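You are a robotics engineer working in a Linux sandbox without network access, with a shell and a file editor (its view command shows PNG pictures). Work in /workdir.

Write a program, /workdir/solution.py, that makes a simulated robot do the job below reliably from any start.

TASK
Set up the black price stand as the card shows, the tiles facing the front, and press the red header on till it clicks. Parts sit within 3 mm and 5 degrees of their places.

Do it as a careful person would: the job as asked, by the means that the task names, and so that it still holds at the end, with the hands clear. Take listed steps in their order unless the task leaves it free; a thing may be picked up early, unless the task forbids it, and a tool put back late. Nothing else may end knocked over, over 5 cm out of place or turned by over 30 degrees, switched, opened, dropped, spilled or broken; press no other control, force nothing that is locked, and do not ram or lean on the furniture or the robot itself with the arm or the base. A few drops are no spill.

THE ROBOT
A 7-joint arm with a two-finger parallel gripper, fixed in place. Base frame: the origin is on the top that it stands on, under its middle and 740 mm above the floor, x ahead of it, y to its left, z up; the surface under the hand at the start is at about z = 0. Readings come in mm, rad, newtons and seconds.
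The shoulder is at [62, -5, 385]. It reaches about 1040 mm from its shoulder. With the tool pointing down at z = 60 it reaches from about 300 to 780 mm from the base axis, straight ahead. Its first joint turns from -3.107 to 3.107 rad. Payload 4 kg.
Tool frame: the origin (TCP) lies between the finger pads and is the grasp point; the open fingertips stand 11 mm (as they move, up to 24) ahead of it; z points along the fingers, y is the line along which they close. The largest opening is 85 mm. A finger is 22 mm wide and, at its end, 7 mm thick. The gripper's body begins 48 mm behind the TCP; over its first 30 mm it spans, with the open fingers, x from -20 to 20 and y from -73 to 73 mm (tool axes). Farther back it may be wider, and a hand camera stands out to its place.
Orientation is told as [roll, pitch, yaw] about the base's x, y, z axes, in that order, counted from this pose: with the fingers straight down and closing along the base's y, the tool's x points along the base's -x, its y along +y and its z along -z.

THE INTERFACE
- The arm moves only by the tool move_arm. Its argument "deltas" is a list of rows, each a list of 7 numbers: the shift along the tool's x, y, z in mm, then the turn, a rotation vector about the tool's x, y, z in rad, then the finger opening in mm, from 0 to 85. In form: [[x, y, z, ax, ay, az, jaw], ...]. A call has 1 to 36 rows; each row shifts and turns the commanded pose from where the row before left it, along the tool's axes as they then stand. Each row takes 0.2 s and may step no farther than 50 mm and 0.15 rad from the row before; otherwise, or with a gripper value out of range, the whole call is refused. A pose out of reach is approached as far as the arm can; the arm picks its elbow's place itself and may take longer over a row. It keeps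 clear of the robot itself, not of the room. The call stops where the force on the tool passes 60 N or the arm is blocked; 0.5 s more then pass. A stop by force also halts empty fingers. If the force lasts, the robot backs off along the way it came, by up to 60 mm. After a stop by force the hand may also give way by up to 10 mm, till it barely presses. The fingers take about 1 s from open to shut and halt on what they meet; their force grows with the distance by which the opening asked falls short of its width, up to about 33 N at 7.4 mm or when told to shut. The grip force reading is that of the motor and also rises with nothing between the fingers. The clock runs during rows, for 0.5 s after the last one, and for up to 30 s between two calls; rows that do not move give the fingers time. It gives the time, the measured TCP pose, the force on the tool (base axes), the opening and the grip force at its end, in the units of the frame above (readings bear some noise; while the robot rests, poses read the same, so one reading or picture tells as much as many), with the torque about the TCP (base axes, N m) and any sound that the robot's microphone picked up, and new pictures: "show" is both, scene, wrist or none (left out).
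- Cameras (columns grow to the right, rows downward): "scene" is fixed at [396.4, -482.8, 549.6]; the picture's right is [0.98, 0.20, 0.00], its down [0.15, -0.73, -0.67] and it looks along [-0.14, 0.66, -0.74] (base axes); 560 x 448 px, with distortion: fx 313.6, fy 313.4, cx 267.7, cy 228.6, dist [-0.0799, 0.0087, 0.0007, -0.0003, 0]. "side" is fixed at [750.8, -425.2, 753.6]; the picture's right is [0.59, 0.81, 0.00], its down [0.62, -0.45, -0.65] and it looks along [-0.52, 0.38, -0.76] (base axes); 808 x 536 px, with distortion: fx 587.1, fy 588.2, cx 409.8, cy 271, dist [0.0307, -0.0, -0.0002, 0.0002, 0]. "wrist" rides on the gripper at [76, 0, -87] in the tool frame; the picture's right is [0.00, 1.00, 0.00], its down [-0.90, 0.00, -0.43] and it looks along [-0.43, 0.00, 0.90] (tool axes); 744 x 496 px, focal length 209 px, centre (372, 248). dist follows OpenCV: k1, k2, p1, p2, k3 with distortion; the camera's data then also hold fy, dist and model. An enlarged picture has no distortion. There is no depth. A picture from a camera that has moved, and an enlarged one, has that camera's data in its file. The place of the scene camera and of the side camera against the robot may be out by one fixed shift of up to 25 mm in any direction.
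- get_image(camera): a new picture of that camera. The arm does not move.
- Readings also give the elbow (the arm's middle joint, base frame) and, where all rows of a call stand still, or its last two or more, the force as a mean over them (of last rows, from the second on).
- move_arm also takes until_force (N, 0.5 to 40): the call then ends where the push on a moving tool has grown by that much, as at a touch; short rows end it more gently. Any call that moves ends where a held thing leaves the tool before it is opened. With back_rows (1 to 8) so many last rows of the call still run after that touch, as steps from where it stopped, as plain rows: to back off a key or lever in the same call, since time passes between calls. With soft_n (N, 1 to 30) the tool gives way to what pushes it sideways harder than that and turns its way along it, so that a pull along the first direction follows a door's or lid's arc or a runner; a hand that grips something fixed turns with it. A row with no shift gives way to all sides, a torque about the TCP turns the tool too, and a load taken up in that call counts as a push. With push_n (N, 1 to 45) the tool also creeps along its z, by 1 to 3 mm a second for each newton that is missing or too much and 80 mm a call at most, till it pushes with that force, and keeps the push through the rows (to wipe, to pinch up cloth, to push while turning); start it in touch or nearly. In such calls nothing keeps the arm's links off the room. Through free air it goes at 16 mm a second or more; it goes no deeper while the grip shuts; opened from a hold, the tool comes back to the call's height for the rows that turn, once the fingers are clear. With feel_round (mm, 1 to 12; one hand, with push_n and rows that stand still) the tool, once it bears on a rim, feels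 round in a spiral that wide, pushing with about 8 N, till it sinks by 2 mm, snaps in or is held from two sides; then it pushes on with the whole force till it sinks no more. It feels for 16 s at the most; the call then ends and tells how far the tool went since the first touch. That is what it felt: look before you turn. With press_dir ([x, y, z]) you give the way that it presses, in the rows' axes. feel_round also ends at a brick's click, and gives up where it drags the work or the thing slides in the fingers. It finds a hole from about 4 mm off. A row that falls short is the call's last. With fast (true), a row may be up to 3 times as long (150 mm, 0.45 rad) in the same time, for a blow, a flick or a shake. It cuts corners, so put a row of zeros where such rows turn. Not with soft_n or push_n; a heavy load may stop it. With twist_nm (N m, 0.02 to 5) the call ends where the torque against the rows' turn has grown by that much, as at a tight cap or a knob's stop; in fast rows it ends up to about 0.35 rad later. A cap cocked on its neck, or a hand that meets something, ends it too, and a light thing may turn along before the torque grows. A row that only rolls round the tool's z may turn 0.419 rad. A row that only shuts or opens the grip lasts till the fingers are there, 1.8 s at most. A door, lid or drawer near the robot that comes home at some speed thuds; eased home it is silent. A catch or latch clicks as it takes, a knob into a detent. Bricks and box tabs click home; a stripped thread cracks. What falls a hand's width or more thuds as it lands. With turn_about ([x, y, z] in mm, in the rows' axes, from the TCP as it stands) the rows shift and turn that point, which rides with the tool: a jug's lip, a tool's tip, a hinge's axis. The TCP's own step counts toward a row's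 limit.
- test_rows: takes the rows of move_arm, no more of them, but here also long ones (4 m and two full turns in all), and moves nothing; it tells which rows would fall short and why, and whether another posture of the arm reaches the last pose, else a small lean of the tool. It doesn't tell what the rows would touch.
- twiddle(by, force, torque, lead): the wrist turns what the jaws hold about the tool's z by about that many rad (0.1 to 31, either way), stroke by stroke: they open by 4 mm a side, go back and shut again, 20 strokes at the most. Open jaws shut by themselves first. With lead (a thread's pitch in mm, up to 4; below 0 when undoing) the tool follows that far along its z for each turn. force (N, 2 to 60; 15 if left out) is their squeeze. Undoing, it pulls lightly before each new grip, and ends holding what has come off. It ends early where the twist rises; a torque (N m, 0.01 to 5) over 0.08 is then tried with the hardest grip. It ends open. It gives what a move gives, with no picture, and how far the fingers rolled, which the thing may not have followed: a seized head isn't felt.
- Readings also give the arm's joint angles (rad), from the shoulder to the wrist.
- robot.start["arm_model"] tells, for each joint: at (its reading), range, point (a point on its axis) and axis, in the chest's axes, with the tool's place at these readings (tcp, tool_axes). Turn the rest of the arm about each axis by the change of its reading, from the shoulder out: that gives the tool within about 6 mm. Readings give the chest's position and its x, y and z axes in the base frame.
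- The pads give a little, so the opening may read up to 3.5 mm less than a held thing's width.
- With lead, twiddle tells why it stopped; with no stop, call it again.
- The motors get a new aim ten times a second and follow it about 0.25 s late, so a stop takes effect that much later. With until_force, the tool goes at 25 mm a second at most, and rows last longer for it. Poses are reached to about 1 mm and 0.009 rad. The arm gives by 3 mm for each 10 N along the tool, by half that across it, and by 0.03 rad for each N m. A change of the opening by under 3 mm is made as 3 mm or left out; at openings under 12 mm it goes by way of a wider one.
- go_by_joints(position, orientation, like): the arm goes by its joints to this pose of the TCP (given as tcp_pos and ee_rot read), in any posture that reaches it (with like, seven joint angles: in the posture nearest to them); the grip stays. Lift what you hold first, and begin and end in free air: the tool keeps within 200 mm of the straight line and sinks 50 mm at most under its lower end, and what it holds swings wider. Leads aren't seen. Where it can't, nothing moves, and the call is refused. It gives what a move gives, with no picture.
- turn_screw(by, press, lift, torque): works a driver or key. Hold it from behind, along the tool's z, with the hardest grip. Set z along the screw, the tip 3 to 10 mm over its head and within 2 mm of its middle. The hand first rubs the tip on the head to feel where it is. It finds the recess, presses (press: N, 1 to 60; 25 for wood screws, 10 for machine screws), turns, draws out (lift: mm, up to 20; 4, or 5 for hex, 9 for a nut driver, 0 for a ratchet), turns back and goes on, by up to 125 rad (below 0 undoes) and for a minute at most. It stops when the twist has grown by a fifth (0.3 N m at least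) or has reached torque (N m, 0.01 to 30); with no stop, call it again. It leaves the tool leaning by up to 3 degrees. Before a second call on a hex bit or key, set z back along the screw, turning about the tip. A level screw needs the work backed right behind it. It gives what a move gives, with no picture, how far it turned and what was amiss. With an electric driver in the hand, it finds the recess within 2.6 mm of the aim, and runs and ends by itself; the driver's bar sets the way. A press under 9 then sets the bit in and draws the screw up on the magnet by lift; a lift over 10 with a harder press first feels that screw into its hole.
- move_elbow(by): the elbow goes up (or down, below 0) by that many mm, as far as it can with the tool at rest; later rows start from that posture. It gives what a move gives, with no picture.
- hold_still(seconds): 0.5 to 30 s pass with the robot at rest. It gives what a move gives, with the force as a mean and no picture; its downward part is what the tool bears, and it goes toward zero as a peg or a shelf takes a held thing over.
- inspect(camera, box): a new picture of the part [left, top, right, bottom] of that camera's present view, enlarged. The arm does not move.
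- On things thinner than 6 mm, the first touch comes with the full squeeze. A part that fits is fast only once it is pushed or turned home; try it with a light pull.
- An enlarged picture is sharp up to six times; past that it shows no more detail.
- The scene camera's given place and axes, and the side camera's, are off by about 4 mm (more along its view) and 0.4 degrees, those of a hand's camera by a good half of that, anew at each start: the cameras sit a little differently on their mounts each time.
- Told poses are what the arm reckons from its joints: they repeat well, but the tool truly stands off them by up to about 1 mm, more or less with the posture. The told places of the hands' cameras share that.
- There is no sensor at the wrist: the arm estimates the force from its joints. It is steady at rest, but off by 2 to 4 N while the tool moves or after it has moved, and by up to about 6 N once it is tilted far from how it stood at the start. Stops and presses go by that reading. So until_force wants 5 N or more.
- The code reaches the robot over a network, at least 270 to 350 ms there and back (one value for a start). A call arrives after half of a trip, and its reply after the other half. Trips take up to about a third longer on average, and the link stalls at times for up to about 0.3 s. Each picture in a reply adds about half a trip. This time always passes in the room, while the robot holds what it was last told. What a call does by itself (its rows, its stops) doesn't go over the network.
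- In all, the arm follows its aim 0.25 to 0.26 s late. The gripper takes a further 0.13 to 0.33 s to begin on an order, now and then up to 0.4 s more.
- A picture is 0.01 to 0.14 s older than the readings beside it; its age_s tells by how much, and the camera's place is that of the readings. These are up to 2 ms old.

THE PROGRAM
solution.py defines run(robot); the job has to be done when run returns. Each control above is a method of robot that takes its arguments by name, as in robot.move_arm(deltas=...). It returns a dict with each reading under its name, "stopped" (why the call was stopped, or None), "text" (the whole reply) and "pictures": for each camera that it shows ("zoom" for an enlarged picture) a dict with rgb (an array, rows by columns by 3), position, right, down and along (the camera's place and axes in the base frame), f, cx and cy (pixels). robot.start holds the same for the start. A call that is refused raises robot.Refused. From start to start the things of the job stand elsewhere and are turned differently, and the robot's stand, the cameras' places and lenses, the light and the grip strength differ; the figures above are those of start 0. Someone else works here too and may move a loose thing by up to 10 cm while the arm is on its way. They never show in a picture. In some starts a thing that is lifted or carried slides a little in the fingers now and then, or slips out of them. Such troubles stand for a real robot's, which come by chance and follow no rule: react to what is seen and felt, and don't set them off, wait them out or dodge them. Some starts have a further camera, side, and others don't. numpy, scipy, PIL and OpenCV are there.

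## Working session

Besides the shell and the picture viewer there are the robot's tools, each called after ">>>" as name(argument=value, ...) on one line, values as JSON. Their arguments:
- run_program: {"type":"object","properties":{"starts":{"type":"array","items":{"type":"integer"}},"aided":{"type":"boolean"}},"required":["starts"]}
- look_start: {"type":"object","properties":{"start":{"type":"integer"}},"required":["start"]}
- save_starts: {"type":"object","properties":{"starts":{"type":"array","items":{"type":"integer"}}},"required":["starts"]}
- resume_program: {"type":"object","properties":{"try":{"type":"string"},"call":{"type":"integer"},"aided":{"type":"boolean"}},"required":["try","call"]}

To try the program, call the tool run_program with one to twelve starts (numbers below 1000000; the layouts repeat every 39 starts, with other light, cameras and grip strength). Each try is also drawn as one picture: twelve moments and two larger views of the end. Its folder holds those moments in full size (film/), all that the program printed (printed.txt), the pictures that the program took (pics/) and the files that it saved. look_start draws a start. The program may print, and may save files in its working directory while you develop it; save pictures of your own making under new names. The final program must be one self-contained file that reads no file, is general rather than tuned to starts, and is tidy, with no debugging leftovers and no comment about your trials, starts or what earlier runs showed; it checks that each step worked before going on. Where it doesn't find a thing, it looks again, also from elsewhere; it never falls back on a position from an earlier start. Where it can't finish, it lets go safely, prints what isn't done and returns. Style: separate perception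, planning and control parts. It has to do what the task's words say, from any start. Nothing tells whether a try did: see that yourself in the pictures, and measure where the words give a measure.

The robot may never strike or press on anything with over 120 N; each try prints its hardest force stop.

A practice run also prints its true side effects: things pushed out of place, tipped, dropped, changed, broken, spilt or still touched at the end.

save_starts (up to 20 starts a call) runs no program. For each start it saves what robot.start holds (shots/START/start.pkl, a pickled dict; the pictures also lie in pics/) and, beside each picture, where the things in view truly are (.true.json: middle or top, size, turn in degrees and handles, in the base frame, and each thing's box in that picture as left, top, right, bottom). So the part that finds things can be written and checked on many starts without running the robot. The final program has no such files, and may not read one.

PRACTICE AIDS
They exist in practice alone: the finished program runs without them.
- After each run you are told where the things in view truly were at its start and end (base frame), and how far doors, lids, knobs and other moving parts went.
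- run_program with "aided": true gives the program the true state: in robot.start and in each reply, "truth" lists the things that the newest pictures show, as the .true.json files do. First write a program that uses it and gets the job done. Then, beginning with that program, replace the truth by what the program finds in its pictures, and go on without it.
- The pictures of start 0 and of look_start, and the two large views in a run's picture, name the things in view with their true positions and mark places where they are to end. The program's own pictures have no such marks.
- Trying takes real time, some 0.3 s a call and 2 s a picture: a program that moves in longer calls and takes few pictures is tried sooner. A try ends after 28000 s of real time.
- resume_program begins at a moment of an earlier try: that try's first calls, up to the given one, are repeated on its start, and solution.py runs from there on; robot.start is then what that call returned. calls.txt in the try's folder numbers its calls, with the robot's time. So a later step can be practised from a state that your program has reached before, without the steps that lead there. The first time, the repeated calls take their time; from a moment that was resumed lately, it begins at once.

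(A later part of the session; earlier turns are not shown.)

```bash
cd /workdir && sed -n 1,400p src/2_perception.py
```

```text
# ======================================================================================
# Perception
# ======================================================================================

def sample(image, pixels):
    """The image at pixel positions (rows, columns, 2)."""
    maps = np.clip(pixels - 0.5, -1e4, 1e4).astype(np.float32)
    return cv2.remap(image, maps, None, cv2.INTER_LINEAR, borderMode=cv2.BORDER_REPLICATE)


def camera_pose(picture):
    return frame_of_axes(*(picture[key] for key in ("position", "right", "down", "along")))


class Lens:
    """The wrist camera: its field of view, its told mount and the mount as calibrated."""

    def __init__(self, picture, tool):
        self.f, self.centre = picture["f"], np.array([picture["cx"], picture["cy"]])
        self.size = np.array(picture["rgb"].shape[1::-1])
        self.told = inverse(tool) @ camera_pose(picture)
        self.correct(np.zeros(6))

    def correct(self, twist):
        self.twist, self.mount = twist, self.told @ frame(twist[:3], twist[3:])

    def pixels(self, in_tool):
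        local = carry(inverse(self.mount), in_tool)
        return self.centre + self.f * local[..., :2] / np.maximum(local[..., 2:], 1e-3)

    def shows(self, in_tool, hand, border=12):
        pixels = self.pixels(in_tool)
        inside = ((pixels > border) & (pixels < self.size - border)).all(-1)
        return inside & ~hand.hide(in_tool, self.mount[:3, 3])


class View:
    """A picture of the wrist camera, whole or enlarged. `hand` is what rides with the tool."""

    def __init__(self, picture, lens, hand):
        self.rgb = picture["rgb"].astype(np.float32)
        self.tones = np.sqrt(cv2.GaussianBlur(self.rgb, (0, 0), 0.6))
        self.f, self.centre = picture["f"], np.array([picture["cx"], picture["cy"]])
        self.size = np.array(self.rgb.shape[1::-1])
        self.lens, self.tool = lens, camera_pose(picture) @ inverse(lens.told)
        self.hand = hand.at(self.tool)

    @property
    def camera(self):
        return self.tool @ self.lens.mount

    @property
    def eye(self):
        return self.camera[:3, 3]

    def local(self, points):
        local = carry(inverse(self.camera), points)
        local[..., 2] = np.maximum(local[..., 2], 1e-3)
        return local

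    def pixels(self, points):
        local = self.local(points)
        return self.centre + self.f * local[..., :2] / local[..., 2:]

    def rays(self, pixels):
        local = np.concatenate([(pixels - self.centre) / self.f, np.ones_like(pixels[..., :1])], axis=-1)
        return local @ self.camera[:3, :3].T

    def shows(self, points, blockers, hand_margin=2.0):
        pixels = self.pixels(points)
        inside = ((pixels > 2) & (pixels < self.size - 2)).all(-1)
        return inside & ~(blockers + self.hand.grown(hand_margin)).hide(points, self.eye)

    def flatten(self, plane, half_x, half_y, step=0.25):
        """The picture of a rectangle in the x-y plane of `plane`, as seen squarely."""
        xs, ys = np.meshgrid(np.arange(-half_x, half_x, step), np.arange(half_y, -half_y, -step))
        return sample(self.rgb, self.pixels(carry(plane, np.dstack([xs, ys, 0 * xs]))))

    def sharpness(self, plane, half_x, half_y, blockers):
        """Pixels per mm, the worse way, with which such a rectangle is seen; 0 if it is not."""
        grid = itertools.product(np.linspace(-half_x, half_x, 5), (-half_y, 0, half_y), [1.0])
        if not self.shows(carry(plane, np.array(list(grid))), blockers).all():
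            return 0.0
        middle = plane[:3, 3]
        facing = unit(self.eye - middle) @ plane[:3, 2]
        return max(facing, 0.0) * self.f / np.linalg.norm(self.eye - middle)


# ---- Coarse search: colours and outlines, laid out on level planes -------------------

def colour_maps(view, blockers):
    """How red, wooden, dark and plain each pixel is, and whether it shows the table's things."""
    width, height = view.size
    rays = view.rays(np.dstack(np.meshgrid(np.arange(2, width, 4), np.arange(2, height, 4))))
    ground = view.eye + rays * (view.eye[2] / np.maximum(-rays[..., 2:], 0.05))
    free = ~(blockers + view.hand.grown(2)).hide(ground, view.eye)
    coarse = view.rgb[2::4, 2::4][free | (free.sum() < 50)]
    low, high = np.percentile(coarse.sum(1), [45, 85])
    white = np.median(coarse[(coarse.sum(1) >= low) & (coarse.sum(1) <= high)], axis=0)
    r, g, b = np.moveaxis((view.rgb + 6) / (white + 6), 2, 0)
    redness, yellowness = (r - g) / r, (g - b) / r
    warmth = yellowness / np.maximum(redness, 0.05)
    red = ramp(redness, 0.14, 0.3) * ramp(warmth, 0.3, 0.15)
    wood = ramp(redness, 0.08, 0.16) * ramp(redness, 0.6, 0.5) * ramp(warmth, 0.1, 0.3)
    dark = ramp(np.maximum(r, g), 0.85, 0.5) * ramp(redness, 0.2, 0.1)
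    plain = 1 - np.maximum.reduce([red, wood, dark])
    free = cv2.erode(cv2.resize(free.astype(np.float32), (width, height)), np.ones((3, 3)))
    return np.dstack([red, wood, dark, plain]).astype(np.float32) * 2 - 1, free


RED, WOOD, DARK, PLAIN, SIDE_X, SIDE_Y = range(6)


def patch(kind, weight, xs, ys, plane):
    """Probes (x, y, z, kind, weight) on a grid in the x-y plane of `plane`."""
    points = carry(plane, np.array(list(itertools.product(xs, ys, [0.0]))))
    return [(*point, kind, weight / len(points)) for point in points]


def top_probes(half_x, half_y, z, kind, margin, rows=(-0.65, 0.65)):
    """A level top of one colour: its inside, its outline and the other colour round it."""
    plane, xs, ys = frame(z * Z), np.linspace(-half_x, half_x, 10), np.linspace(-half_y, half_y, 4)
    share = half_x / (half_x + half_y)
    return (patch(kind, 0.35, 0.92 * xs, half_y * np.array(rows), plane)
            + patch(kind, -0.1, 0.8 * xs[::3], (-half_y - margin, half_y + margin), plane)
            + patch(kind, -0.1, (-half_x - margin, half_x + margin), 0.6 * ys[::3], plane)
            + patch(SIDE_Y, 0.3 * share + 0.075, 0.9 * xs, (-half_y, half_y), plane)
            + patch(SIDE_X, 0.375 - 0.3 * share, (-half_x, half_x), 0.7 * ys, plane))


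STAND_PROBES = (top_probes(120, 37.5, STAND_TOP, DARK, 25)
                + patch(DARK, 0.15, (-POST_X, -69, -23, 23, 69, POST_X), [0], frame(STAND_TOP * Z))
                + patch(SIDE_Y, 0.15, (-69, -23, 23, 69), (-8, 8), frame(STAND_TOP * Z)))
HOLDER_PROBES = (top_probes(70, 62.5, HOLDER_TOP, WOOD, 20, rows=[0])
                 + patch(WOOD, 0.15, (-64, 0, 64), (-55, 55), frame(HOLDER_TOP * Z))
                 + patch(PLAIN, 0.2, (-50, -22, 22, 50), (-40, 40), frame(69 * Z))
                 + patch(SIDE_Y, 0.3, (-48, -24, 24, 48), (-47, -33, 33, 47), frame(69 * Z)))
CARD_PROBES = (patch(RED, 0.2, np.linspace(-190, 190, 9), [268], CARD_FACE)
               + patch(PLAIN, 0.1, np.linspace(-190, 190, 7), [215], CARD_FACE)
               + patch(RED, 0.25, (-145, -120, -95, 95, 120, 145), [183], CARD_FACE)
               + patch(PLAIN, 0.15, (-190, 190), (55, 183), CARD_FACE)
               + patch(DARK, 0.25, (-155, -120, -85, 85, 120, 155), [55], CARD_FACE)
               + patch(PLAIN, 0.05, np.linspace(-190, 190, 7), [8], CARD_FACE))

# The ways in which each shape can rest on the table, and how it then looks from above.
RESTS = {
    CARD: [(np.eye(4), CARD_PROBES)],
    STAND: [(np.eye(4), STAND_PROBES)],
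    HOLDER: [(np.eye(4), HOLDER_PROBES)],
    HEADER: [(frame(18 * Z), top_probes(114, 11, 36, RED, 40)),
             (frame(11 * Z, np.pi / 2 * X), top_probes(114, 18, 22, RED, 30))],
}


class Search:
    """Scores every place and yaw of a thing within a square of the table."""

    def __init__(self, views, middle, half, step, blockers):
        self.step, self.pad = step, int(np.ceil(240 / step))
        count = int(half / step) + self.pad
        self.xs, self.ys = (c + step * np.arange(-count, count + 1) for c in middle[:2])
        self.views, self.maps = views, [colour_maps(view, blockers) for view in views]
        self.layers = {}

    def layer(self, z):
        """At height z: the four colour maps, then the edge maps of twelve directions."""
        if z not in self.layers:
            xs, ys = np.meshgrid(self.xs, self.ys)
            points = np.dstack([xs, ys, np.full(xs.shape, float(z))])
            total = np.zeros((16, *xs.shape), np.float32)
            weights = np.full(xs.shape, 0.1, np.float32)
            for view, (colours, free) in zip(self.views, self.maps):
                pixels = view.pixels(points)
                weight = sample(free, pixels) * ((pixels > 0) & (pixels < view.size)).all(-1)
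                blur = 0.4 * self.step * view.f / (view.eye[2] - z + 1e-3)
                tones = sample(cv2.GaussianBlur(view.tones, (0, 0), np.clip(blur, 0.3, 5)), pixels)
                slope_x, slope_y = (cv2.Sobel(tones, -1, i, 1 - i, scale=0.25) for i in (1, 0))
                slopes = [np.linalg.norm(slope_x * np.float32(np.cos(a)) + slope_y * np.float32(np.sin(a)),
                                         axis=2) for a in np.arange(12) * np.pi / 12]
                sides = [np.maximum(s - t, 0) / (s + 0.7) for s, t in zip(slopes, np.roll(slopes, 6, 0))]
                total += weight * np.concatenate([np.moveaxis(sample(colours, pixels), 2, 0),
                                                  2 * np.array(sides) - 0.5])
                weights += weight
            self.layers[z] = total / weights
        return self.layers[z]

    def peaks(self, probes, count, turn=np.pi):
        """The best (score, level pose) of the thing that the probes describe."""
        pad, size = self.pad, len(self.xs) - 2 * self.pad
        reach = max(np.hypot(probe[0], probe[1]) for probe in probes)
        yaws = np.linspace(0, turn, int(turn * reach / self.step / 1.2), endpoint=False)
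        scores = np.zeros((len(yaws), size, size), np.float32)
        for score, yaw in zip(scores, yaws):
            cos, sin = np.cos(yaw), np.sin(yaw)
            for x, y, z, kind, weight in probes:
                if kind >= SIDE_X:
                    kind = SIDE_X + (round(yaw * 12 / np.pi) + 6 * (kind - SIDE_X)) % 12
                column = pad + round((x * cos - y * sin) / self.step)
                row = pad + round((x * sin + y * cos) / self.step)
                score += np.float32(weight) * self.layer(round(z))[kind, row:row + size, column:column + size]
        peaks = []
        for _ in range(count):
            k, row, column = np.unravel_index(scores.argmax(), scores.shape)
            peaks.append((scores[k, row, column], level(self.xs[column + pad], self.ys[row + pad], yaws[k])))
            same = np.abs((yaws - yaws[k] + turn / 2) % turn - turn / 2) < 0.4
            near = int(0.2 * reach / self.step) + 1
            scores[same, max(row - near, 0):row + near + 1, max(column - near, 0):column + near + 1] = -9
        return peaks


# ---- Search for a box that may lie in any way: straight edges, matched between views -

class Lines:
    """The straight edges in a view, and each pixel's distance from those of each direction."""

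    WAYS = 10

    def __init__(self, view):
        detector = cv2.createLineSegmentDetector(cv2.LSD_REFINE_STD, quant=1.0)
        found = detector.detect((15 * view.tones.mean(2)).astype(np.uint8))[0]
        ends = np.zeros((0, 2, 2)) if found is None else found.reshape(-1, 2, 2).astype(float)
        ends = ends[np.linalg.norm(ends[:, 1] - ends[:, 0], axis=1) > 9]
        self.view, self.rays = view, view.rays(ends + 0.5)
        self.distances = np.zeros((self.WAYS, *view.size[::-1]), np.float32)
        ways, strokes = self.way(*ends.swapaxes(0, 1)), ends.round().astype(np.int32)
        for way, distances in enumerate(self.distances):
            alike = np.abs((ways - way + self.WAYS / 2) % self.WAYS - self.WAYS / 2) < 0.9
            drawn = cv2.polylines(np.ones(distances.shape, np.uint8), strokes[alike], False, 0)
            distances[:] = cv2.distanceTransform(drawn, cv2.DIST_L2, 3)

    def way(self, start, end):
        return np.arctan2(end[..., 1] - start[..., 1], end[..., 0] - start[..., 0]) * self.WAYS / np.pi

    def support(self, points, directions, tolerance):
        """How well the picture bears out an edge through each point in its direction, from 0 to 1."""
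        pixels = self.view.pixels(points)
        ways = np.round(self.way(pixels, self.view.pixels(points + directions))).astype(int) % self.WAYS
        spots = np.clip(pixels, 0, self.view.size - 1).astype(int)
        distances = self.distances[ways, spots[..., 1], spots[..., 0]] + np.abs(pixels - spots).max(-1) // 1
        misses = distances * self.view.local(points)[..., 2] / self.view.f
        return 1 / (1 + np.minimum(misses / tolerance, 99) ** 2)


def edges_in_space(all_lines, area, known, longest, count=150):
    """The ends of the likeliest straight edges within the boxes `area` and off the `known` ones."""
    edges = []
    for one, two in itertools.permutations(all_lines, 2):
        planes = np.cross(two.rays[:, 0], two.rays[:, 1])
        depths = planes @ (two.view.eye - one.view.eye) / (one.rays @ planes.T + 1e-12)
        edges.append((one.view.eye + depths.swapaxes(1, 2)[..., None] * one.rays[:, None]).reshape(-1, 2, 3))
    edges = np.concatenate(edges)
    edges = edges[area.contain(edges).all(1)]
    lengths = np.linalg.norm(edges[:, 1] - edges[:, 0], axis=1)
    keep = (lengths > 11) & (lengths < longest + 4) & ~known.grown(2).contain(edges.mean(1))
    edges, lengths = edges[keep], lengths[keep]
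    points, directions = np.linspace(edges[:, 0], edges[:, 1], 9)[1:-1], unit(edges[:, 1] - edges[:, 0])
    support = np.mean([lines.support(points, directions, 1.0) for lines in all_lines], axis=(0, 1))
    return edges[np.argsort(-support - 0.2 * lengths / longest)[:count]]


def box_poses(half, edges, rolls=48):
    """Poses of a box with these half sizes that has a corner at an end of an edge and lies along it."""
    edges = np.concatenate([edges, edges[:, ::-1]])
    lengths, along = np.linalg.norm(edges[:, 1] - edges[:, 0], axis=1), unit(edges[:, 1] - edges[:, 0])
    across = unit(np.cross(along, np.eye(3)[np.abs(along).argmin(1)]))
    angles = np.linspace(0, 2 * np.pi, rolls, endpoint=False)[:, None, None]
    across = np.cos(angles) * across + np.sin(angles) * np.cross(along, across)
    axes = np.stack(np.broadcast_arrays(along, across, np.cross(along, across)), axis=-1)
    poses = []
    for k, side in itertools.product(range(3), (1, -1)):
        pose = np.tile(np.eye(4), (*axes.shape[:2], 1, 1))
        pose[..., :3, :3] = np.roll(axes, k, axis=-1)
        pose[..., :3, 3] = edges[:, 0] + axes @ (np.roll(half, -k) * (1, 1, side))
        poses.append(pose[:, (lengths < 2 * half[k] + 4) & (lengths > 0.7 * half[k])].reshape(-1, 4, 4))
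    return np.concatenate(poses)


def likely_poses(shape, views, area, known, count=15):
    """The poses within `area` at which the views show most of a box-shaped thing's edges."""
    all_lines, half = [Lines(view) for view in views], shape.solids.halves[0]
    poses = box_poses(half, edges_in_space(all_lines, area, known, 2 * half.max()))
    above_table = poses[:, 2, 3] - np.abs(poses[:, 2, :3]) @ half > -5
    poses = poses[above_table & ~known.grown(3).contain(poses[:, :3, 3])]
    pieces, faces = shape.pieces[::2], shape.faces[::2]
    points = pieces[:, 2] @ poses[:, :3, :3].swapaxes(1, 2) + poses[:, None, :3, 3]
    directions = unit(pieces[:, 4] - pieces[:, 0]) @ poses[:, :3, :3].swapaxes(1, 2)
    scores = np.zeros(len(poses))
    for lines in all_lines:
        eyes = ((lines.view.eye - poses[:, None, :3, 3]) @ poses[:, :3, :3])[:, 0]
        facing = (np.einsum("pfk,nk->npf", faces, eyes) > np.abs(faces) @ half).any(2)
        scores += (lines.support(points, directions, 2.0) * facing).sum(1) / np.maximum(facing.sum(1), 1)
    best = []
    while len(best) < count and scores.max(initial=0) > 0:
        best.append(poses[scores.argmax()])
        parallel = np.abs((poses[:, :3, :3] * best[-1][:3, :3]).sum(1)).min(1) > 0.96
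        scores[parallel & (np.linalg.norm((poses - best[-1])[:, :3, 3], axis=1) < 6)] = 0
    return best


# ---- Fine measurement: a shape's edges are drawn onto the edges in the pictures ------

ON_TABLE = np.array([20, 20, 0.05, 2e-4, 2e-4, 0.2])
AS_SEEN = np.array([2.5, 2.5, 0.5, 0.002, 0.002, 0.05])
IN_SEAT = np.array([2, 2, 0.05, 0.001, 0.001, 0.02])
AS_IT_SEEMS = np.array([20, 20, 6, 0.004, 0.004, 0.06])
TUMBLED = np.array([20, 20, 3, 0.05, 0.05, 0.2])
SLID_DOWN = np.array([0.3, 0.5, 4, 0.004, 0.004, 0.004])
SLID_ANY_WAY = np.array([4, 0.5, 6, 0.004, 0.1, 0.004])
MOUNT_SLACK = np.array([2.5, 2.5, 4.5, 0.004, 0.004, 0.004])
TRIES = np.vstack([np.zeros(6), np.random.default_rng(0).uniform(-1, 1, (4000, 6))])


class Fit:
    """One shape being measured in some views. `slack` is how far its pose may differ from the
    guess, as three shifts and three turns about the axes of the pose `axes`."""

    def __init__(self, shape, pose, slack, blockers, views, axes=np.eye(4), hand_margin=2.0):
        self.shape, self.guess, self.slack, self.views = shape, pose, slack, list(views)
        self.blockers, self.axes, self.hand_margin = blockers, axes[:3, :3], hand_margin
        self.twist, self.match, self.seen = np.zeros(6), 0.0, 0

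    @property
    def pose(self):
        pose = frame(turn=self.axes @ self.twist[3:]) @ self.guess
        pose[:3, 3] = self.guess[:3, 3] + self.axes @ self.twist[:3]
        return pose

    def visible_pieces(self, view):
        """The pieces of edge that a view shows, each drawn in by its bevel."""
        pose = self.pose
        pieces = carry(pose, self.shape.pieces)
        normals = self.shape.faces @ pose[:3, :3].T
        facing = (normals @ unit(view.eye - pieces[:, 2])[..., None])[..., 0]
        blockers = self.blockers + self.shape.solids.at(pose).grown(-0.4)
        keep = (facing.max(1) > 0.05) & view.shows(pieces[:, ::2], blockers, self.hand_margin).all(1)
        keep &= np.linalg.norm(view.pixels(pieces[:, 4]) - view.pixels(pieces[:, 0]), axis=1) > 1.5
        cut_off = np.where(facing.min(1, keepdims=True) > 0.05, 0.5, np.abs(facing) > np.abs(facing[:, ::-1]))
        return (pieces - self.shape.bevels[:, None, None] * cut_off[:, None] @ normals)[keep]

    def expected(self, ridges, slopes, span, reach):
        """Where on its profile each piece's edge lies if the shape is moved to meet most ridges."""
        radius = np.linalg.norm(self.shape.pieces[:, 2], axis=1).mean()
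        tries = TRIES * np.minimum(1.5 * self.slack, 0.8 * reach / np.repeat([1, radius], 3))
        spots = 18 + np.round(slopes @ tries.T * (20 / span)[:, None]).astype(int)
        bumps = np.pad(cv2.GaussianBlur(ridges, (9, 1), 1.8), ((0, 0), (0, 1)))
        votes = np.take_along_axis(bumps, np.clip(spots, -1, 37), axis=1).sum(0)
        return spots[:, np.argmax(votes * (1 - 0.02 * (TRIES ** 2).sum(1)))]

    def observe(self, view, reach):
        """For each visible piece of edge: how a twist of the shape and of the camera would shift
        it, how far off the picture's edge lies, that edge's strength and the size of a pixel."""
        pieces = self.visible_pieces(view)
        if len(pieces) == 0:
            return None
        middles, pixels, local = pieces[:, 2], view.pixels(pieces), view.local(pieces[:, 2])
        normals = unit(pixels[:, 4] - pixels[:, 0])[:, ::-1] * (-1, 1)
        ways = np.column_stack([normals, -(normals * local[:, :2]).sum(1) / local[:, 2]])
        by_camera = -np.hstack([ways, np.cross(local, ways)])
        ways = ways @ view.camera[:3, :3].T
        by_shape = np.hstack([ways @ self.axes, np.cross(middles - self.pose[:3, 3], ways) @ self.axes])

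        pixel = local[:, 2] / view.f
        span = np.maximum(reach, 3 * pixel)
        offsets = (span / pixel)[:, None] * np.linspace(-1, 1, 41)
        spots = pixels[:, :, None] + (offsets[..., None] * normals[:, None])[:, None]
        profiles = sample(view.tones, spots.reshape(-1, 41, 2)).reshape(-1, 5, 41, 3).mean(1)
        steps = np.linalg.norm(profiles[:, 2:] - profiles[:, :-2], axis=2)
        steps = steps * np.maximum(20 * pixel / span, 1)[:, None]
        before, here, after = steps[:, :-2], steps[:, 1:-1], steps[:, 2:]
        ridges = here * ((here >= before) & (here > after))
        merits = ridges / (ridges + 1.5)
        if reach > 3:
            centres, width = self.expected(merits, by_shape, span, reach), 6
        else:
            centres, width = np.array([18]), 18
        nearness = np.exp(-((np.arange(37) - centres[:, None]) / width) ** 2)
        best = np.arange(len(pieces)), (merits * nearness).argmax(1)
        between = (before - after)[best] / np.minimum(2 * (before + after - 2 * here)[best], -1e-6)
        found = (best[1] - 18 + np.clip(between, -1, 1)) * span / 20
        return by_shape, by_camera, found, ridges[best], pixel

    def firmness(self, view):
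        """How firmly the picture's edges hold the shape against a shift along the third of `axes`."""
        if (observed := self.observe(view, 1.0)) is None:
            return 0.0
        by_shape, _, found, strength, _ = observed
        return np.abs(by_shape[:, 2]) @ (strength / (strength + 1.5) * np.exp(-(found / 0.7) ** 2) - 0.2)


def levelled(shape, pose, within=2.5):
    """The pose made square with the table if the shape nearly stands on it; else None."""
    up = pose[:3, np.abs(pose[2, :3]).argmax()]
    square = frame(pose[:3, 3], np.cross(up * np.sign(up[2]), Z)) @ frame(-pose[:3, 3]) @ pose
    square = raised(square, -lowest(shape, square))
    shifts = shape.solids.at(square).corners() - shape.solids.at(pose).corners()
    return square if np.abs(shifts).max() < within else None
```

```bash
cd /workdir && sed -n 400,746p src/2_perception.py
```

```text
def align(fits, reaches, lens=None):
    """Refines the fits' poses together, and with `lens` the camera's mount as well. Afterwards
    a fit's `match` is the share of its visible edges that the pictures bear out."""
    slack = np.concatenate([fit.slack for fit in fits] + [MOUNT_SLACK if lens else np.full(6, 1e-9)])
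    for reach in reaches:
        blocks = []
        for k, fit in enumerate(fits):
            for by_shape, by_camera, *edges in filter(None, (fit.observe(view, reach) for view in fit.views)):
                slopes = np.zeros((len(by_shape), len(slack)))
                slopes[:, 6 * k:6 * k + 6], slopes[:, -6:] = by_shape, by_camera
                blocks.append((slopes, *edges, np.full(len(slopes), k)))
        if not blocks:
            return
        slopes, found, strength, pixel, owner = (np.concatenate(column) for column in zip(*blocks))
        twist = np.concatenate([fit.twist for fit in fits] + [lens.twist if lens else np.zeros(6)])
        noise, step = np.hypot(0.5 * pixel, 0.3), np.zeros(len(slack))
        for width in (2.0, 0.5, 0.25, 0.15, 0.15):
            miss = (found - slopes @ step) / np.maximum(width * reach, noise)
            weights = ramp(strength, 0.15, 1.0) / (1 + miss ** 2) / noise ** 2
            normal = slopes.T @ (weights[:, None] * slopes) + np.diag(slack ** -2.0)
            step = np.linalg.solve(normal, slopes.T @ (weights * found) - twist / slack ** 2)
        borne_out = (strength > 0.3) & (np.abs(found - slopes @ step) < np.maximum(0.8, 0.8 * pixel))
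        for k, fit in enumerate(fits):
            fit.twist = fit.twist + step[6 * k:6 * k + 6]
            fit.seen = int((owner == k).sum())
            fit.match = borne_out[owner == k].sum() / max(fit.seen, 8)
        if lens:
            lens.correct(lens.twist + step[-6:])


def measure(shape, pose, slack, blockers, views, reaches=(6, 3, 1.5, 1), **options):
    fit = Fit(shape, pose, slack, blockers, views, **options)
    align([fit], reaches)
    return fit


def redness(view, points):
    """How red the points look, from 0 to 1, and how much glare lies on them."""
    r, g, b = sample(view.rgb, view.pixels(points)[None])[0].T
    return ramp((r - 2 * g + b) / (r + 40), 0.08, 0.2), ramp(r, 232, 250)


def red_share(fit):
    """How much of what the views show of a fitted header is red."""
    points = carry(fit.pose, np.array(list(itertools.product(np.arange(-110, 111, 5), (-7, 7), (-14, 14)))))
    shown = np.concatenate([redness(view, points)[0][view.shows(points, fit.blockers)] for view in fit.views])
    return shown.sum() / max(len(shown), 1)


def header_slide(pose, views, blockers):
    """How far along its length the header lies from `pose`. Its long edges can't tell that, so its
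    outline is slid to where it covers the red best. Glare counts neither way."""
    probes = np.array(list(itertools.product(np.arange(-240, 240, 2), (-7, 7), (-14, 14))))
    slides = np.arange(-120, 121, 2)
    shifts, votes = slides[:, None, None] * X, -0.1 * np.abs(slides)
    for view in views:
        points, eye = carry(pose, probes), carry(inverse(pose), view.eye)
        red, glare = redness(view, points)
        covered = HEADER.solids.hide(2 * probes - eye - shifts, eye - shifts)
        votes += covered @ ((red - (1 - glare) / 2) * view.shows(points, blockers)) / 2
    return slides[votes.argmax()]


# ---- Reading print -------------------------------------------------------------------

def ink_of(flat, stroke):
    """How much darker than the paper round it each pixel is, from 0 to 1."""
    grey = cv2.GaussianBlur(flat.mean(2), (0, 0), 1.0)
    paper = cv2.morphologyEx(grey, cv2.MORPH_CLOSE, np.ones((stroke, stroke), np.uint8))
    return 1 - grey / np.maximum(paper, 1)


def glyph_in(flat, stroke):
    """The dark sign on a flattened picture, as (scaled ink, aspect); None if that is blank."""
    ink = ink_of(flat, stroke)
    _, labels, stats, _ = cv2.connectedComponentsWithStats(
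        (ink > max(0.2, 0.45 * np.percentile(ink, 99.5))).astype(np.uint8))
    height, width = ink.shape
    inner = [i for i, (x, y, w, h, area) in enumerate(stats)
             if i and area > 0.004 * ink.size and min(x, y, width - x - w, height - y - h) > 0]
    rows, columns = np.nonzero(np.isin(labels, inner))
    if len(rows) < 0.015 * ink.size:
        return None
    sign = ink[rows.min():rows.max() + 1, columns.min():columns.max() + 1]
    scaled = cv2.GaussianBlur(cv2.resize(sign, (24, 24), interpolation=cv2.INTER_AREA), (0, 0), 0.9)
    return unit((scaled - scaled.mean()).ravel()), sign.shape[1] / sign.shape[0]


def likeness(glyph, others):
    """How like the likest of the others a glyph is; 1 if they are the same."""
    return max(glyph[0] @ other[0] - 0.3 * abs(np.log(glyph[1] / other[1])) for other in others)


class Reader:
    """Reads signs and marks in whichever of the views shows them best. A mark is told as True,
    False, or None where no view shows its place."""

    def __init__(self, views, blockers):
        self.views, self.blockers = views, blockers

    def flat(self, plane, half_x, half_y):
        grades = [view.sharpness(plane, half_x, half_y, self.blockers) for view in self.views]
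        return self.views[np.argmax(grades)].flatten(plane, half_x, half_y) if max(grades) > 0.55 else None

    def sign(self, plane, half_x, half_y, stroke):
        """A glyph; False where that place is blank, None where it isn't seen."""
        flat = self.flat(plane, half_x, half_y)
        return None if flat is None else glyph_in(flat, stroke) or False

    def card_signs(self, pose):
        return [self.sign(pose @ cell, 28, 38, 61) for cell in CARD_CELLS]

    def tile_signs(self, pose):
        return [self.sign(pose @ TILE_FACE, 18.5, 23, 41), self.sign(pose @ TILE_TOP, 19, 6.5, 17)]

    def lettering(self, pose):
        """Whether the stand's front has bright print in its middle, against its blank ends."""
        flat = self.flat(pose @ STAND_FRONT, 80, 8)
        if flat is None:
            return None
        grey = cv2.GaussianBlur(flat[..., :2].mean(2), (0, 0), 1.5)
        ground = cv2.morphologyEx(grey, cv2.MORPH_OPEN, np.ones((1, 61), np.uint8))
        left, one, two, right = np.array_split((grey - ground) / (ground + 20), 4, axis=1)
        return np.percentile([one, two], 92) - np.percentile([left, right], 92) > 0.2

    def holes(self, pose):
        """Whether the header's underside shows the holes for the pegs."""
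        flats = [self.flat(pose @ HEADER_UNDERSIDE @ frame(x * X), 9, 9) for x in (-POST_X, POST_X)]
        reds = [cv2.GaussianBlur(flat[..., 0], (0, 0), 3) for flat in flats if flat is not None]
        return np.mean([red[24:48, 24:48].min() / np.median(red) for red in reds]) < 0.75 if reds else None

    def evidence(self, thing, pose):
        """How far what is seen speaks for a thing lying this way round, from about -1 to 1."""
        if thing.shape is TILE:
            return sum(likeness(sign, thing.glyphs or [sign]) - 0.5 if sign else -0.5
                       for sign in self.tile_signs(pose) if sign is not None)
        mark = self.lettering(pose) if thing.shape is STAND else self.holes(pose)
        return 0.0 if mark is None else float(mark) - 0.5

    def right_way_round(self, thing):
        """Of the poses with the same outline, the one that print or holes bear out; else None."""
        axes = {TILE: (X, Y, Z), HEADER: (X,), STAND: (Z,)}[thing.shape]
        poses = [thing.pose] + [thing.pose @ frame(turn=np.pi * axis) for axis in axes]
        evidence = [self.evidence(thing, pose) for pose in poses]
        return poses[np.argmax(evidence)] if np.diff(sorted(evidence))[-1] > 0.12 else None


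# ---- The scene -----------------------------------------------------------------------

class Scene:
    """The things of the job, each measured and read in the light of the others."""

    GOOD_MATCH, CLOSE_MATCH, LEAST_MERIT, LEAST_RED = 0.7, 0.8, 1.4, 0.4

    def __init__(self, lens):
        self.lens, self.calibration = lens, []
        self.card = Thing("card", CARD, np.eye(4))
        self.stand = Thing("stand", STAND, np.eye(4))
        self.header = Thing("header", HEADER, np.eye(4))
        self.holders = [Thing("tile holder", HOLDER, np.eye(4)) for _ in range(2)]
        self.tiles = [Thing("tile", TILE, pocket, holder) for holder in self.holders for pocket in POCKETS]
        self.everything = [self.card, *self.holders, self.header, self.stand, *self.tiles]

    @property
    def things(self):
        """The things whose places are known."""
        return [thing for thing in self.everything if (thing.carrier or thing).is_found]

    @property
    def missing(self):
        return [thing for thing in self.everything if not thing.carrier and not thing.is_found]

    def forget_signs(self, thing):
        for member in self.family(thing):
            member.glyphs, member.is_read = [], False

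    def family(self, thing):
        """A thing and what it carries."""
        return [thing] + [other for other in self.everything if other.carrier is thing]

    def others(self, thing):
        return [other for other in self.things if other is not thing and other.carrier is not thing]

    def blockers(self, thing):
        return ROBOT_BASE + boxes_of(self.others(thing))

    def outline(self, thing):
        """The corners of what there is to see of a thing."""
        if thing.shape is CARD:
            corners = np.array([(x, y, 1) for x in (-185, 185) for y in (30, 210)])
            return carry(thing.pose @ CARD_FACE, corners)
        return boxes_of(self.family(thing)).grown(4).corners()

    def put(self, thing, pose):
        shift = pose @ inverse(thing.pose)
        for member in self.family(thing):
            member.pose = shift @ member.pose

    def fit(self, thing, pose, views, slack, reaches):
        back = inverse(thing.pose)
        shape = thing.shape.with_parts((part.shape, back @ part.pose) for part in self.family(thing)[1:])
        return self.lengthwise(thing, measure(shape, pose, slack, self.blockers(thing), views, reaches))

    @staticmethod
    def lengthwise(thing, fit):
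        """The fit, made anew if it is of the header and that lies well off it along its length."""
        slide = header_slide(fit.pose, fit.views, fit.blockers) if thing.shape is HEADER else 0
        if abs(slide) > 5:
            fit.guess, fit.twist = fit.pose @ frame(slide * X), np.zeros(6)
            align([fit], (4, 2, 1))
        return fit

    def standing_candidates(self, thing, search):
        """The poses at which a search shows such a thing on the table, the likeliest first."""
        known, found = self.blockers(thing), []
        for rest, probes in RESTS[thing.shape]:
            for score, spot in search.peaks(probes, 6, np.pi * (1 + (thing.shape is CARD))):
                if thing.shape is not CARD and spot[:3, 0] @ thing.pose[:3, 0] < 0:
                    spot = spot @ HALF_TURN
                body = thing.shape.solids.at(spot @ rest)
                is_free = known.clearance(body.frames[None, :1], body.halves[:1])[0] > -15
                if is_free and np.linalg.norm(spot[:2, 3]) < 1000:
                    fit = self.fit(thing, spot @ rest, search.views, ON_TABLE, (14, 9, 5, 3))
                    found.append((2 * score + fit.match, fit.pose))
        found.sort(key=lambda entry: -entry[0])
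        return [pose for merit, pose in found if merit > self.LEAST_MERIT]

    def is_plausible(self, thing, fit):
        """Whether a fit can be of a loose tile or the header, and not of the card's print or of stray
        edges: it must not lie in another thing, and the header must look red."""
        is_free = (lowest(thing.shape, fit.pose) > -4 and not fit.blockers.contain(fit.pose[:3, 3])
                   and self.card.boxes.gap_to(thing.shape.solids.at(fit.pose)) > -6)
        return is_free and (thing.shape is TILE or red_share(fit) > self.LEAST_RED)

    def tumbled_candidates(self, thing, views, area):
        """The poses at which the views show a tile or the header, lying in any way; the likeliest first."""
        poses = likely_poses(thing.shape, views, area, self.blockers(thing))
        guesses = [(pose, TUMBLED) for pose in poses]
        guesses += [(levelled(thing.shape, pose, 9.0), ON_TABLE) for pose in poses]
        fits = [self.fit(thing, pose, views, slack, (5, 3, 1.5, 1))
                for pose, slack in guesses if pose is not None]
        fits.sort(key=lambda fit: -fit.match * fit.seen / (fit.seen + 20) - 0.03 * (fit.slack is ON_TABLE))
        found = []
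        for fit in fits:
            is_new = all(apart(fit.pose, pose)[0] > 5 for pose in found)
            if fit.match > 0.6 and is_new and self.is_plausible(thing, fit):
                found.append(fit.pose)
        return found

    def candidates_near(self, thing, middle, half, views):
        """The poses at which the views show a thing within `half` of a spot: by its colours, as it would
        stand on the table, and by its edges alone if it can tumble."""
        found = []
        if thing.shape in RESTS:
            search = Search(views, middle, 130, 4, ROBOT_BASE + self.card.boxes)
            found = self.standing_candidates(thing, search)
        if thing.shape in (TILE, HEADER):
            area = Boxes.spanning((-half, half, -half, half, -4, half + 20)).at(frame(middle))
            found = found[:1] + self.tumbled_candidates(thing, views, area)
        return found

    def shift_mount(self, thing, pose, views):
        """A first calibration: shifts the camera's mount so that views from opposite sides agree on where
        a thing stands on the table. Gives its pose."""
        poses = [self.fit(thing, pose, [view], AS_IT_SEEMS, (18, 10, 5, 3, 1.5)).pose for view in views]
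        slopes = np.vstack([np.hstack([np.eye(3, 2), -view.camera[:3, :3]]) for view in views]
                           + [0.1 * np.eye(3, 5, 2)])
        shifts = np.concatenate([(seen - pose)[:3, 3] for seen in poses] + [np.zeros(3)])
        x, y, *mount = np.linalg.lstsq(slopes, shifts, rcond=None)[0]
        self.lens.correct(self.lens.twist + (*mount, 0, 0, 0))
        return frame_of_axes(pose[:3, 3] + (x, y, 0), *poses[0][:3, :3].T)

    def settle(self, thing, views):
        """Measures a thing in close views; what stands on the table calibrates the camera's mount
        as well. False if it isn't there."""
        square, mount = levelled(thing.shape, thing.pose), self.lens.twist
        if thing.shape is CARD:
            fit = max((self.fit(thing, thing.pose, views, AS_IT_SEEMS, (*wide, 10, 5, 3, 1.5))
                       for wide in ((25, 15), (18, 18), (10,))), key=lambda fit: fit.match)
            is_there = fit.match >= self.GOOD_MATCH
        elif square is None or thing.shape is TILE:
            reaches = (3, 1.5, 1) if thing.shape is TILE else (6, 3, 1.5, 1)
            fit = self.fit(thing, thing.pose, views, TUMBLED, reaches)
            is_there = fit.match >= self.GOOD_MATCH and self.is_plausible(thing, fit)
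        else:
            if self.calibration:
                fit = self.fit(thing, square, views, ON_TABLE, (14, 6, 3, 1.5))
            else:
                fit = self.fit(thing, self.shift_mount(thing, square, views), views, ON_TABLE, (4,))
            align(self.calibration + [fit], (4, 3, 1.5, 1), self.lens)
            is_there = fit.match >= self.CLOSE_MATCH
            if is_there:
                self.calibration = self.calibration[-3:] + [fit]
        if is_there:
            self.put(thing, fit.pose)
        else:
            self.lens.correct(mount)
        return is_there

    def confirm(self, thing, view):
        """Measures a thing once more where it is taken to be. False if it is seen not to be there."""
        square = levelled(thing.shape, thing.pose)
        fit = self.fit(thing, thing.pose if square is None else square, [view],
                       IN_SEAT if thing.carrier else AS_SEEN, (6, 3, 1.5, 1))
        is_there = fit.match >= self.GOOD_MATCH and apart(fit.pose, thing.pose)[0] < 6
        if is_there:
            self.put(thing, fit.pose)
        return is_there or fit.seen < 8

    def has_gone(self, thing, view):
        fit = self.fit(thing, thing.pose, [view], AS_SEEN, (6, 3, 1.5))
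        return fit.seen > 30 and fit.match < 0.5

    def in_hand(self, thing, view):
        """The pose of a held thing, which may have slid down between the pads, or in some other way."""
        closing = view.tool[:3, 1]
        down = unit(closing * closing[2] - Z)
        options = dict(blockers=self.blockers(thing), views=[view], hand_margin=0.5,
                       axes=frame_of_axes(0 * Z, np.cross(closing, down), closing, down))
        fits = [measure(thing.shape, frame(slide * down) @ thing.pose, SLID_DOWN, reaches=(2, 1), **options)
                for slide in range(-8, 24, 4)]
        slides = np.array([(fit.pose - thing.pose)[:3, 3] @ down for fit in fits])
        doubts = np.maximum(0.008 * slides, -0.04 * slides)
        best = fits[np.argmax([fit.firmness(view) for fit in fits] - doubts)]
        other = measure(thing.shape, best.pose, SLID_ANY_WAY, **options)
        if other.match > best.match + 0.04 and other.firmness(view) > best.firmness(view):
            best = other
        best = self.lengthwise(thing, best)
        return best.pose if best.match >= self.GOOD_MATCH else thing.pose

    def read(self, thing, views):
        """Reads what a thing shows, and turns its pose the right way round, as far as that is seen."""
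        reader = Reader(views, self.blockers(thing))
        if thing.shape is HOLDER:
            for tile in self.family(thing)[1:]:
                if not tile.is_read:
                    self.read(tile, views)
            thing.is_read = all(tile.is_read for tile in self.family(thing)[1:])
        elif thing.shape is CARD:
            thing.glyphs = reader.card_signs(thing.pose)
            thing.is_read = all(thing.glyphs)
        elif (pose := reader.right_way_round(thing)) is not None:
            thing.pose, thing.is_read = pose, True
            if thing.shape is TILE and not thing.glyphs:
                thing.glyphs = list(filter(None, reader.tile_signs(pose)))
                thing.is_read = bool(thing.glyphs)
```

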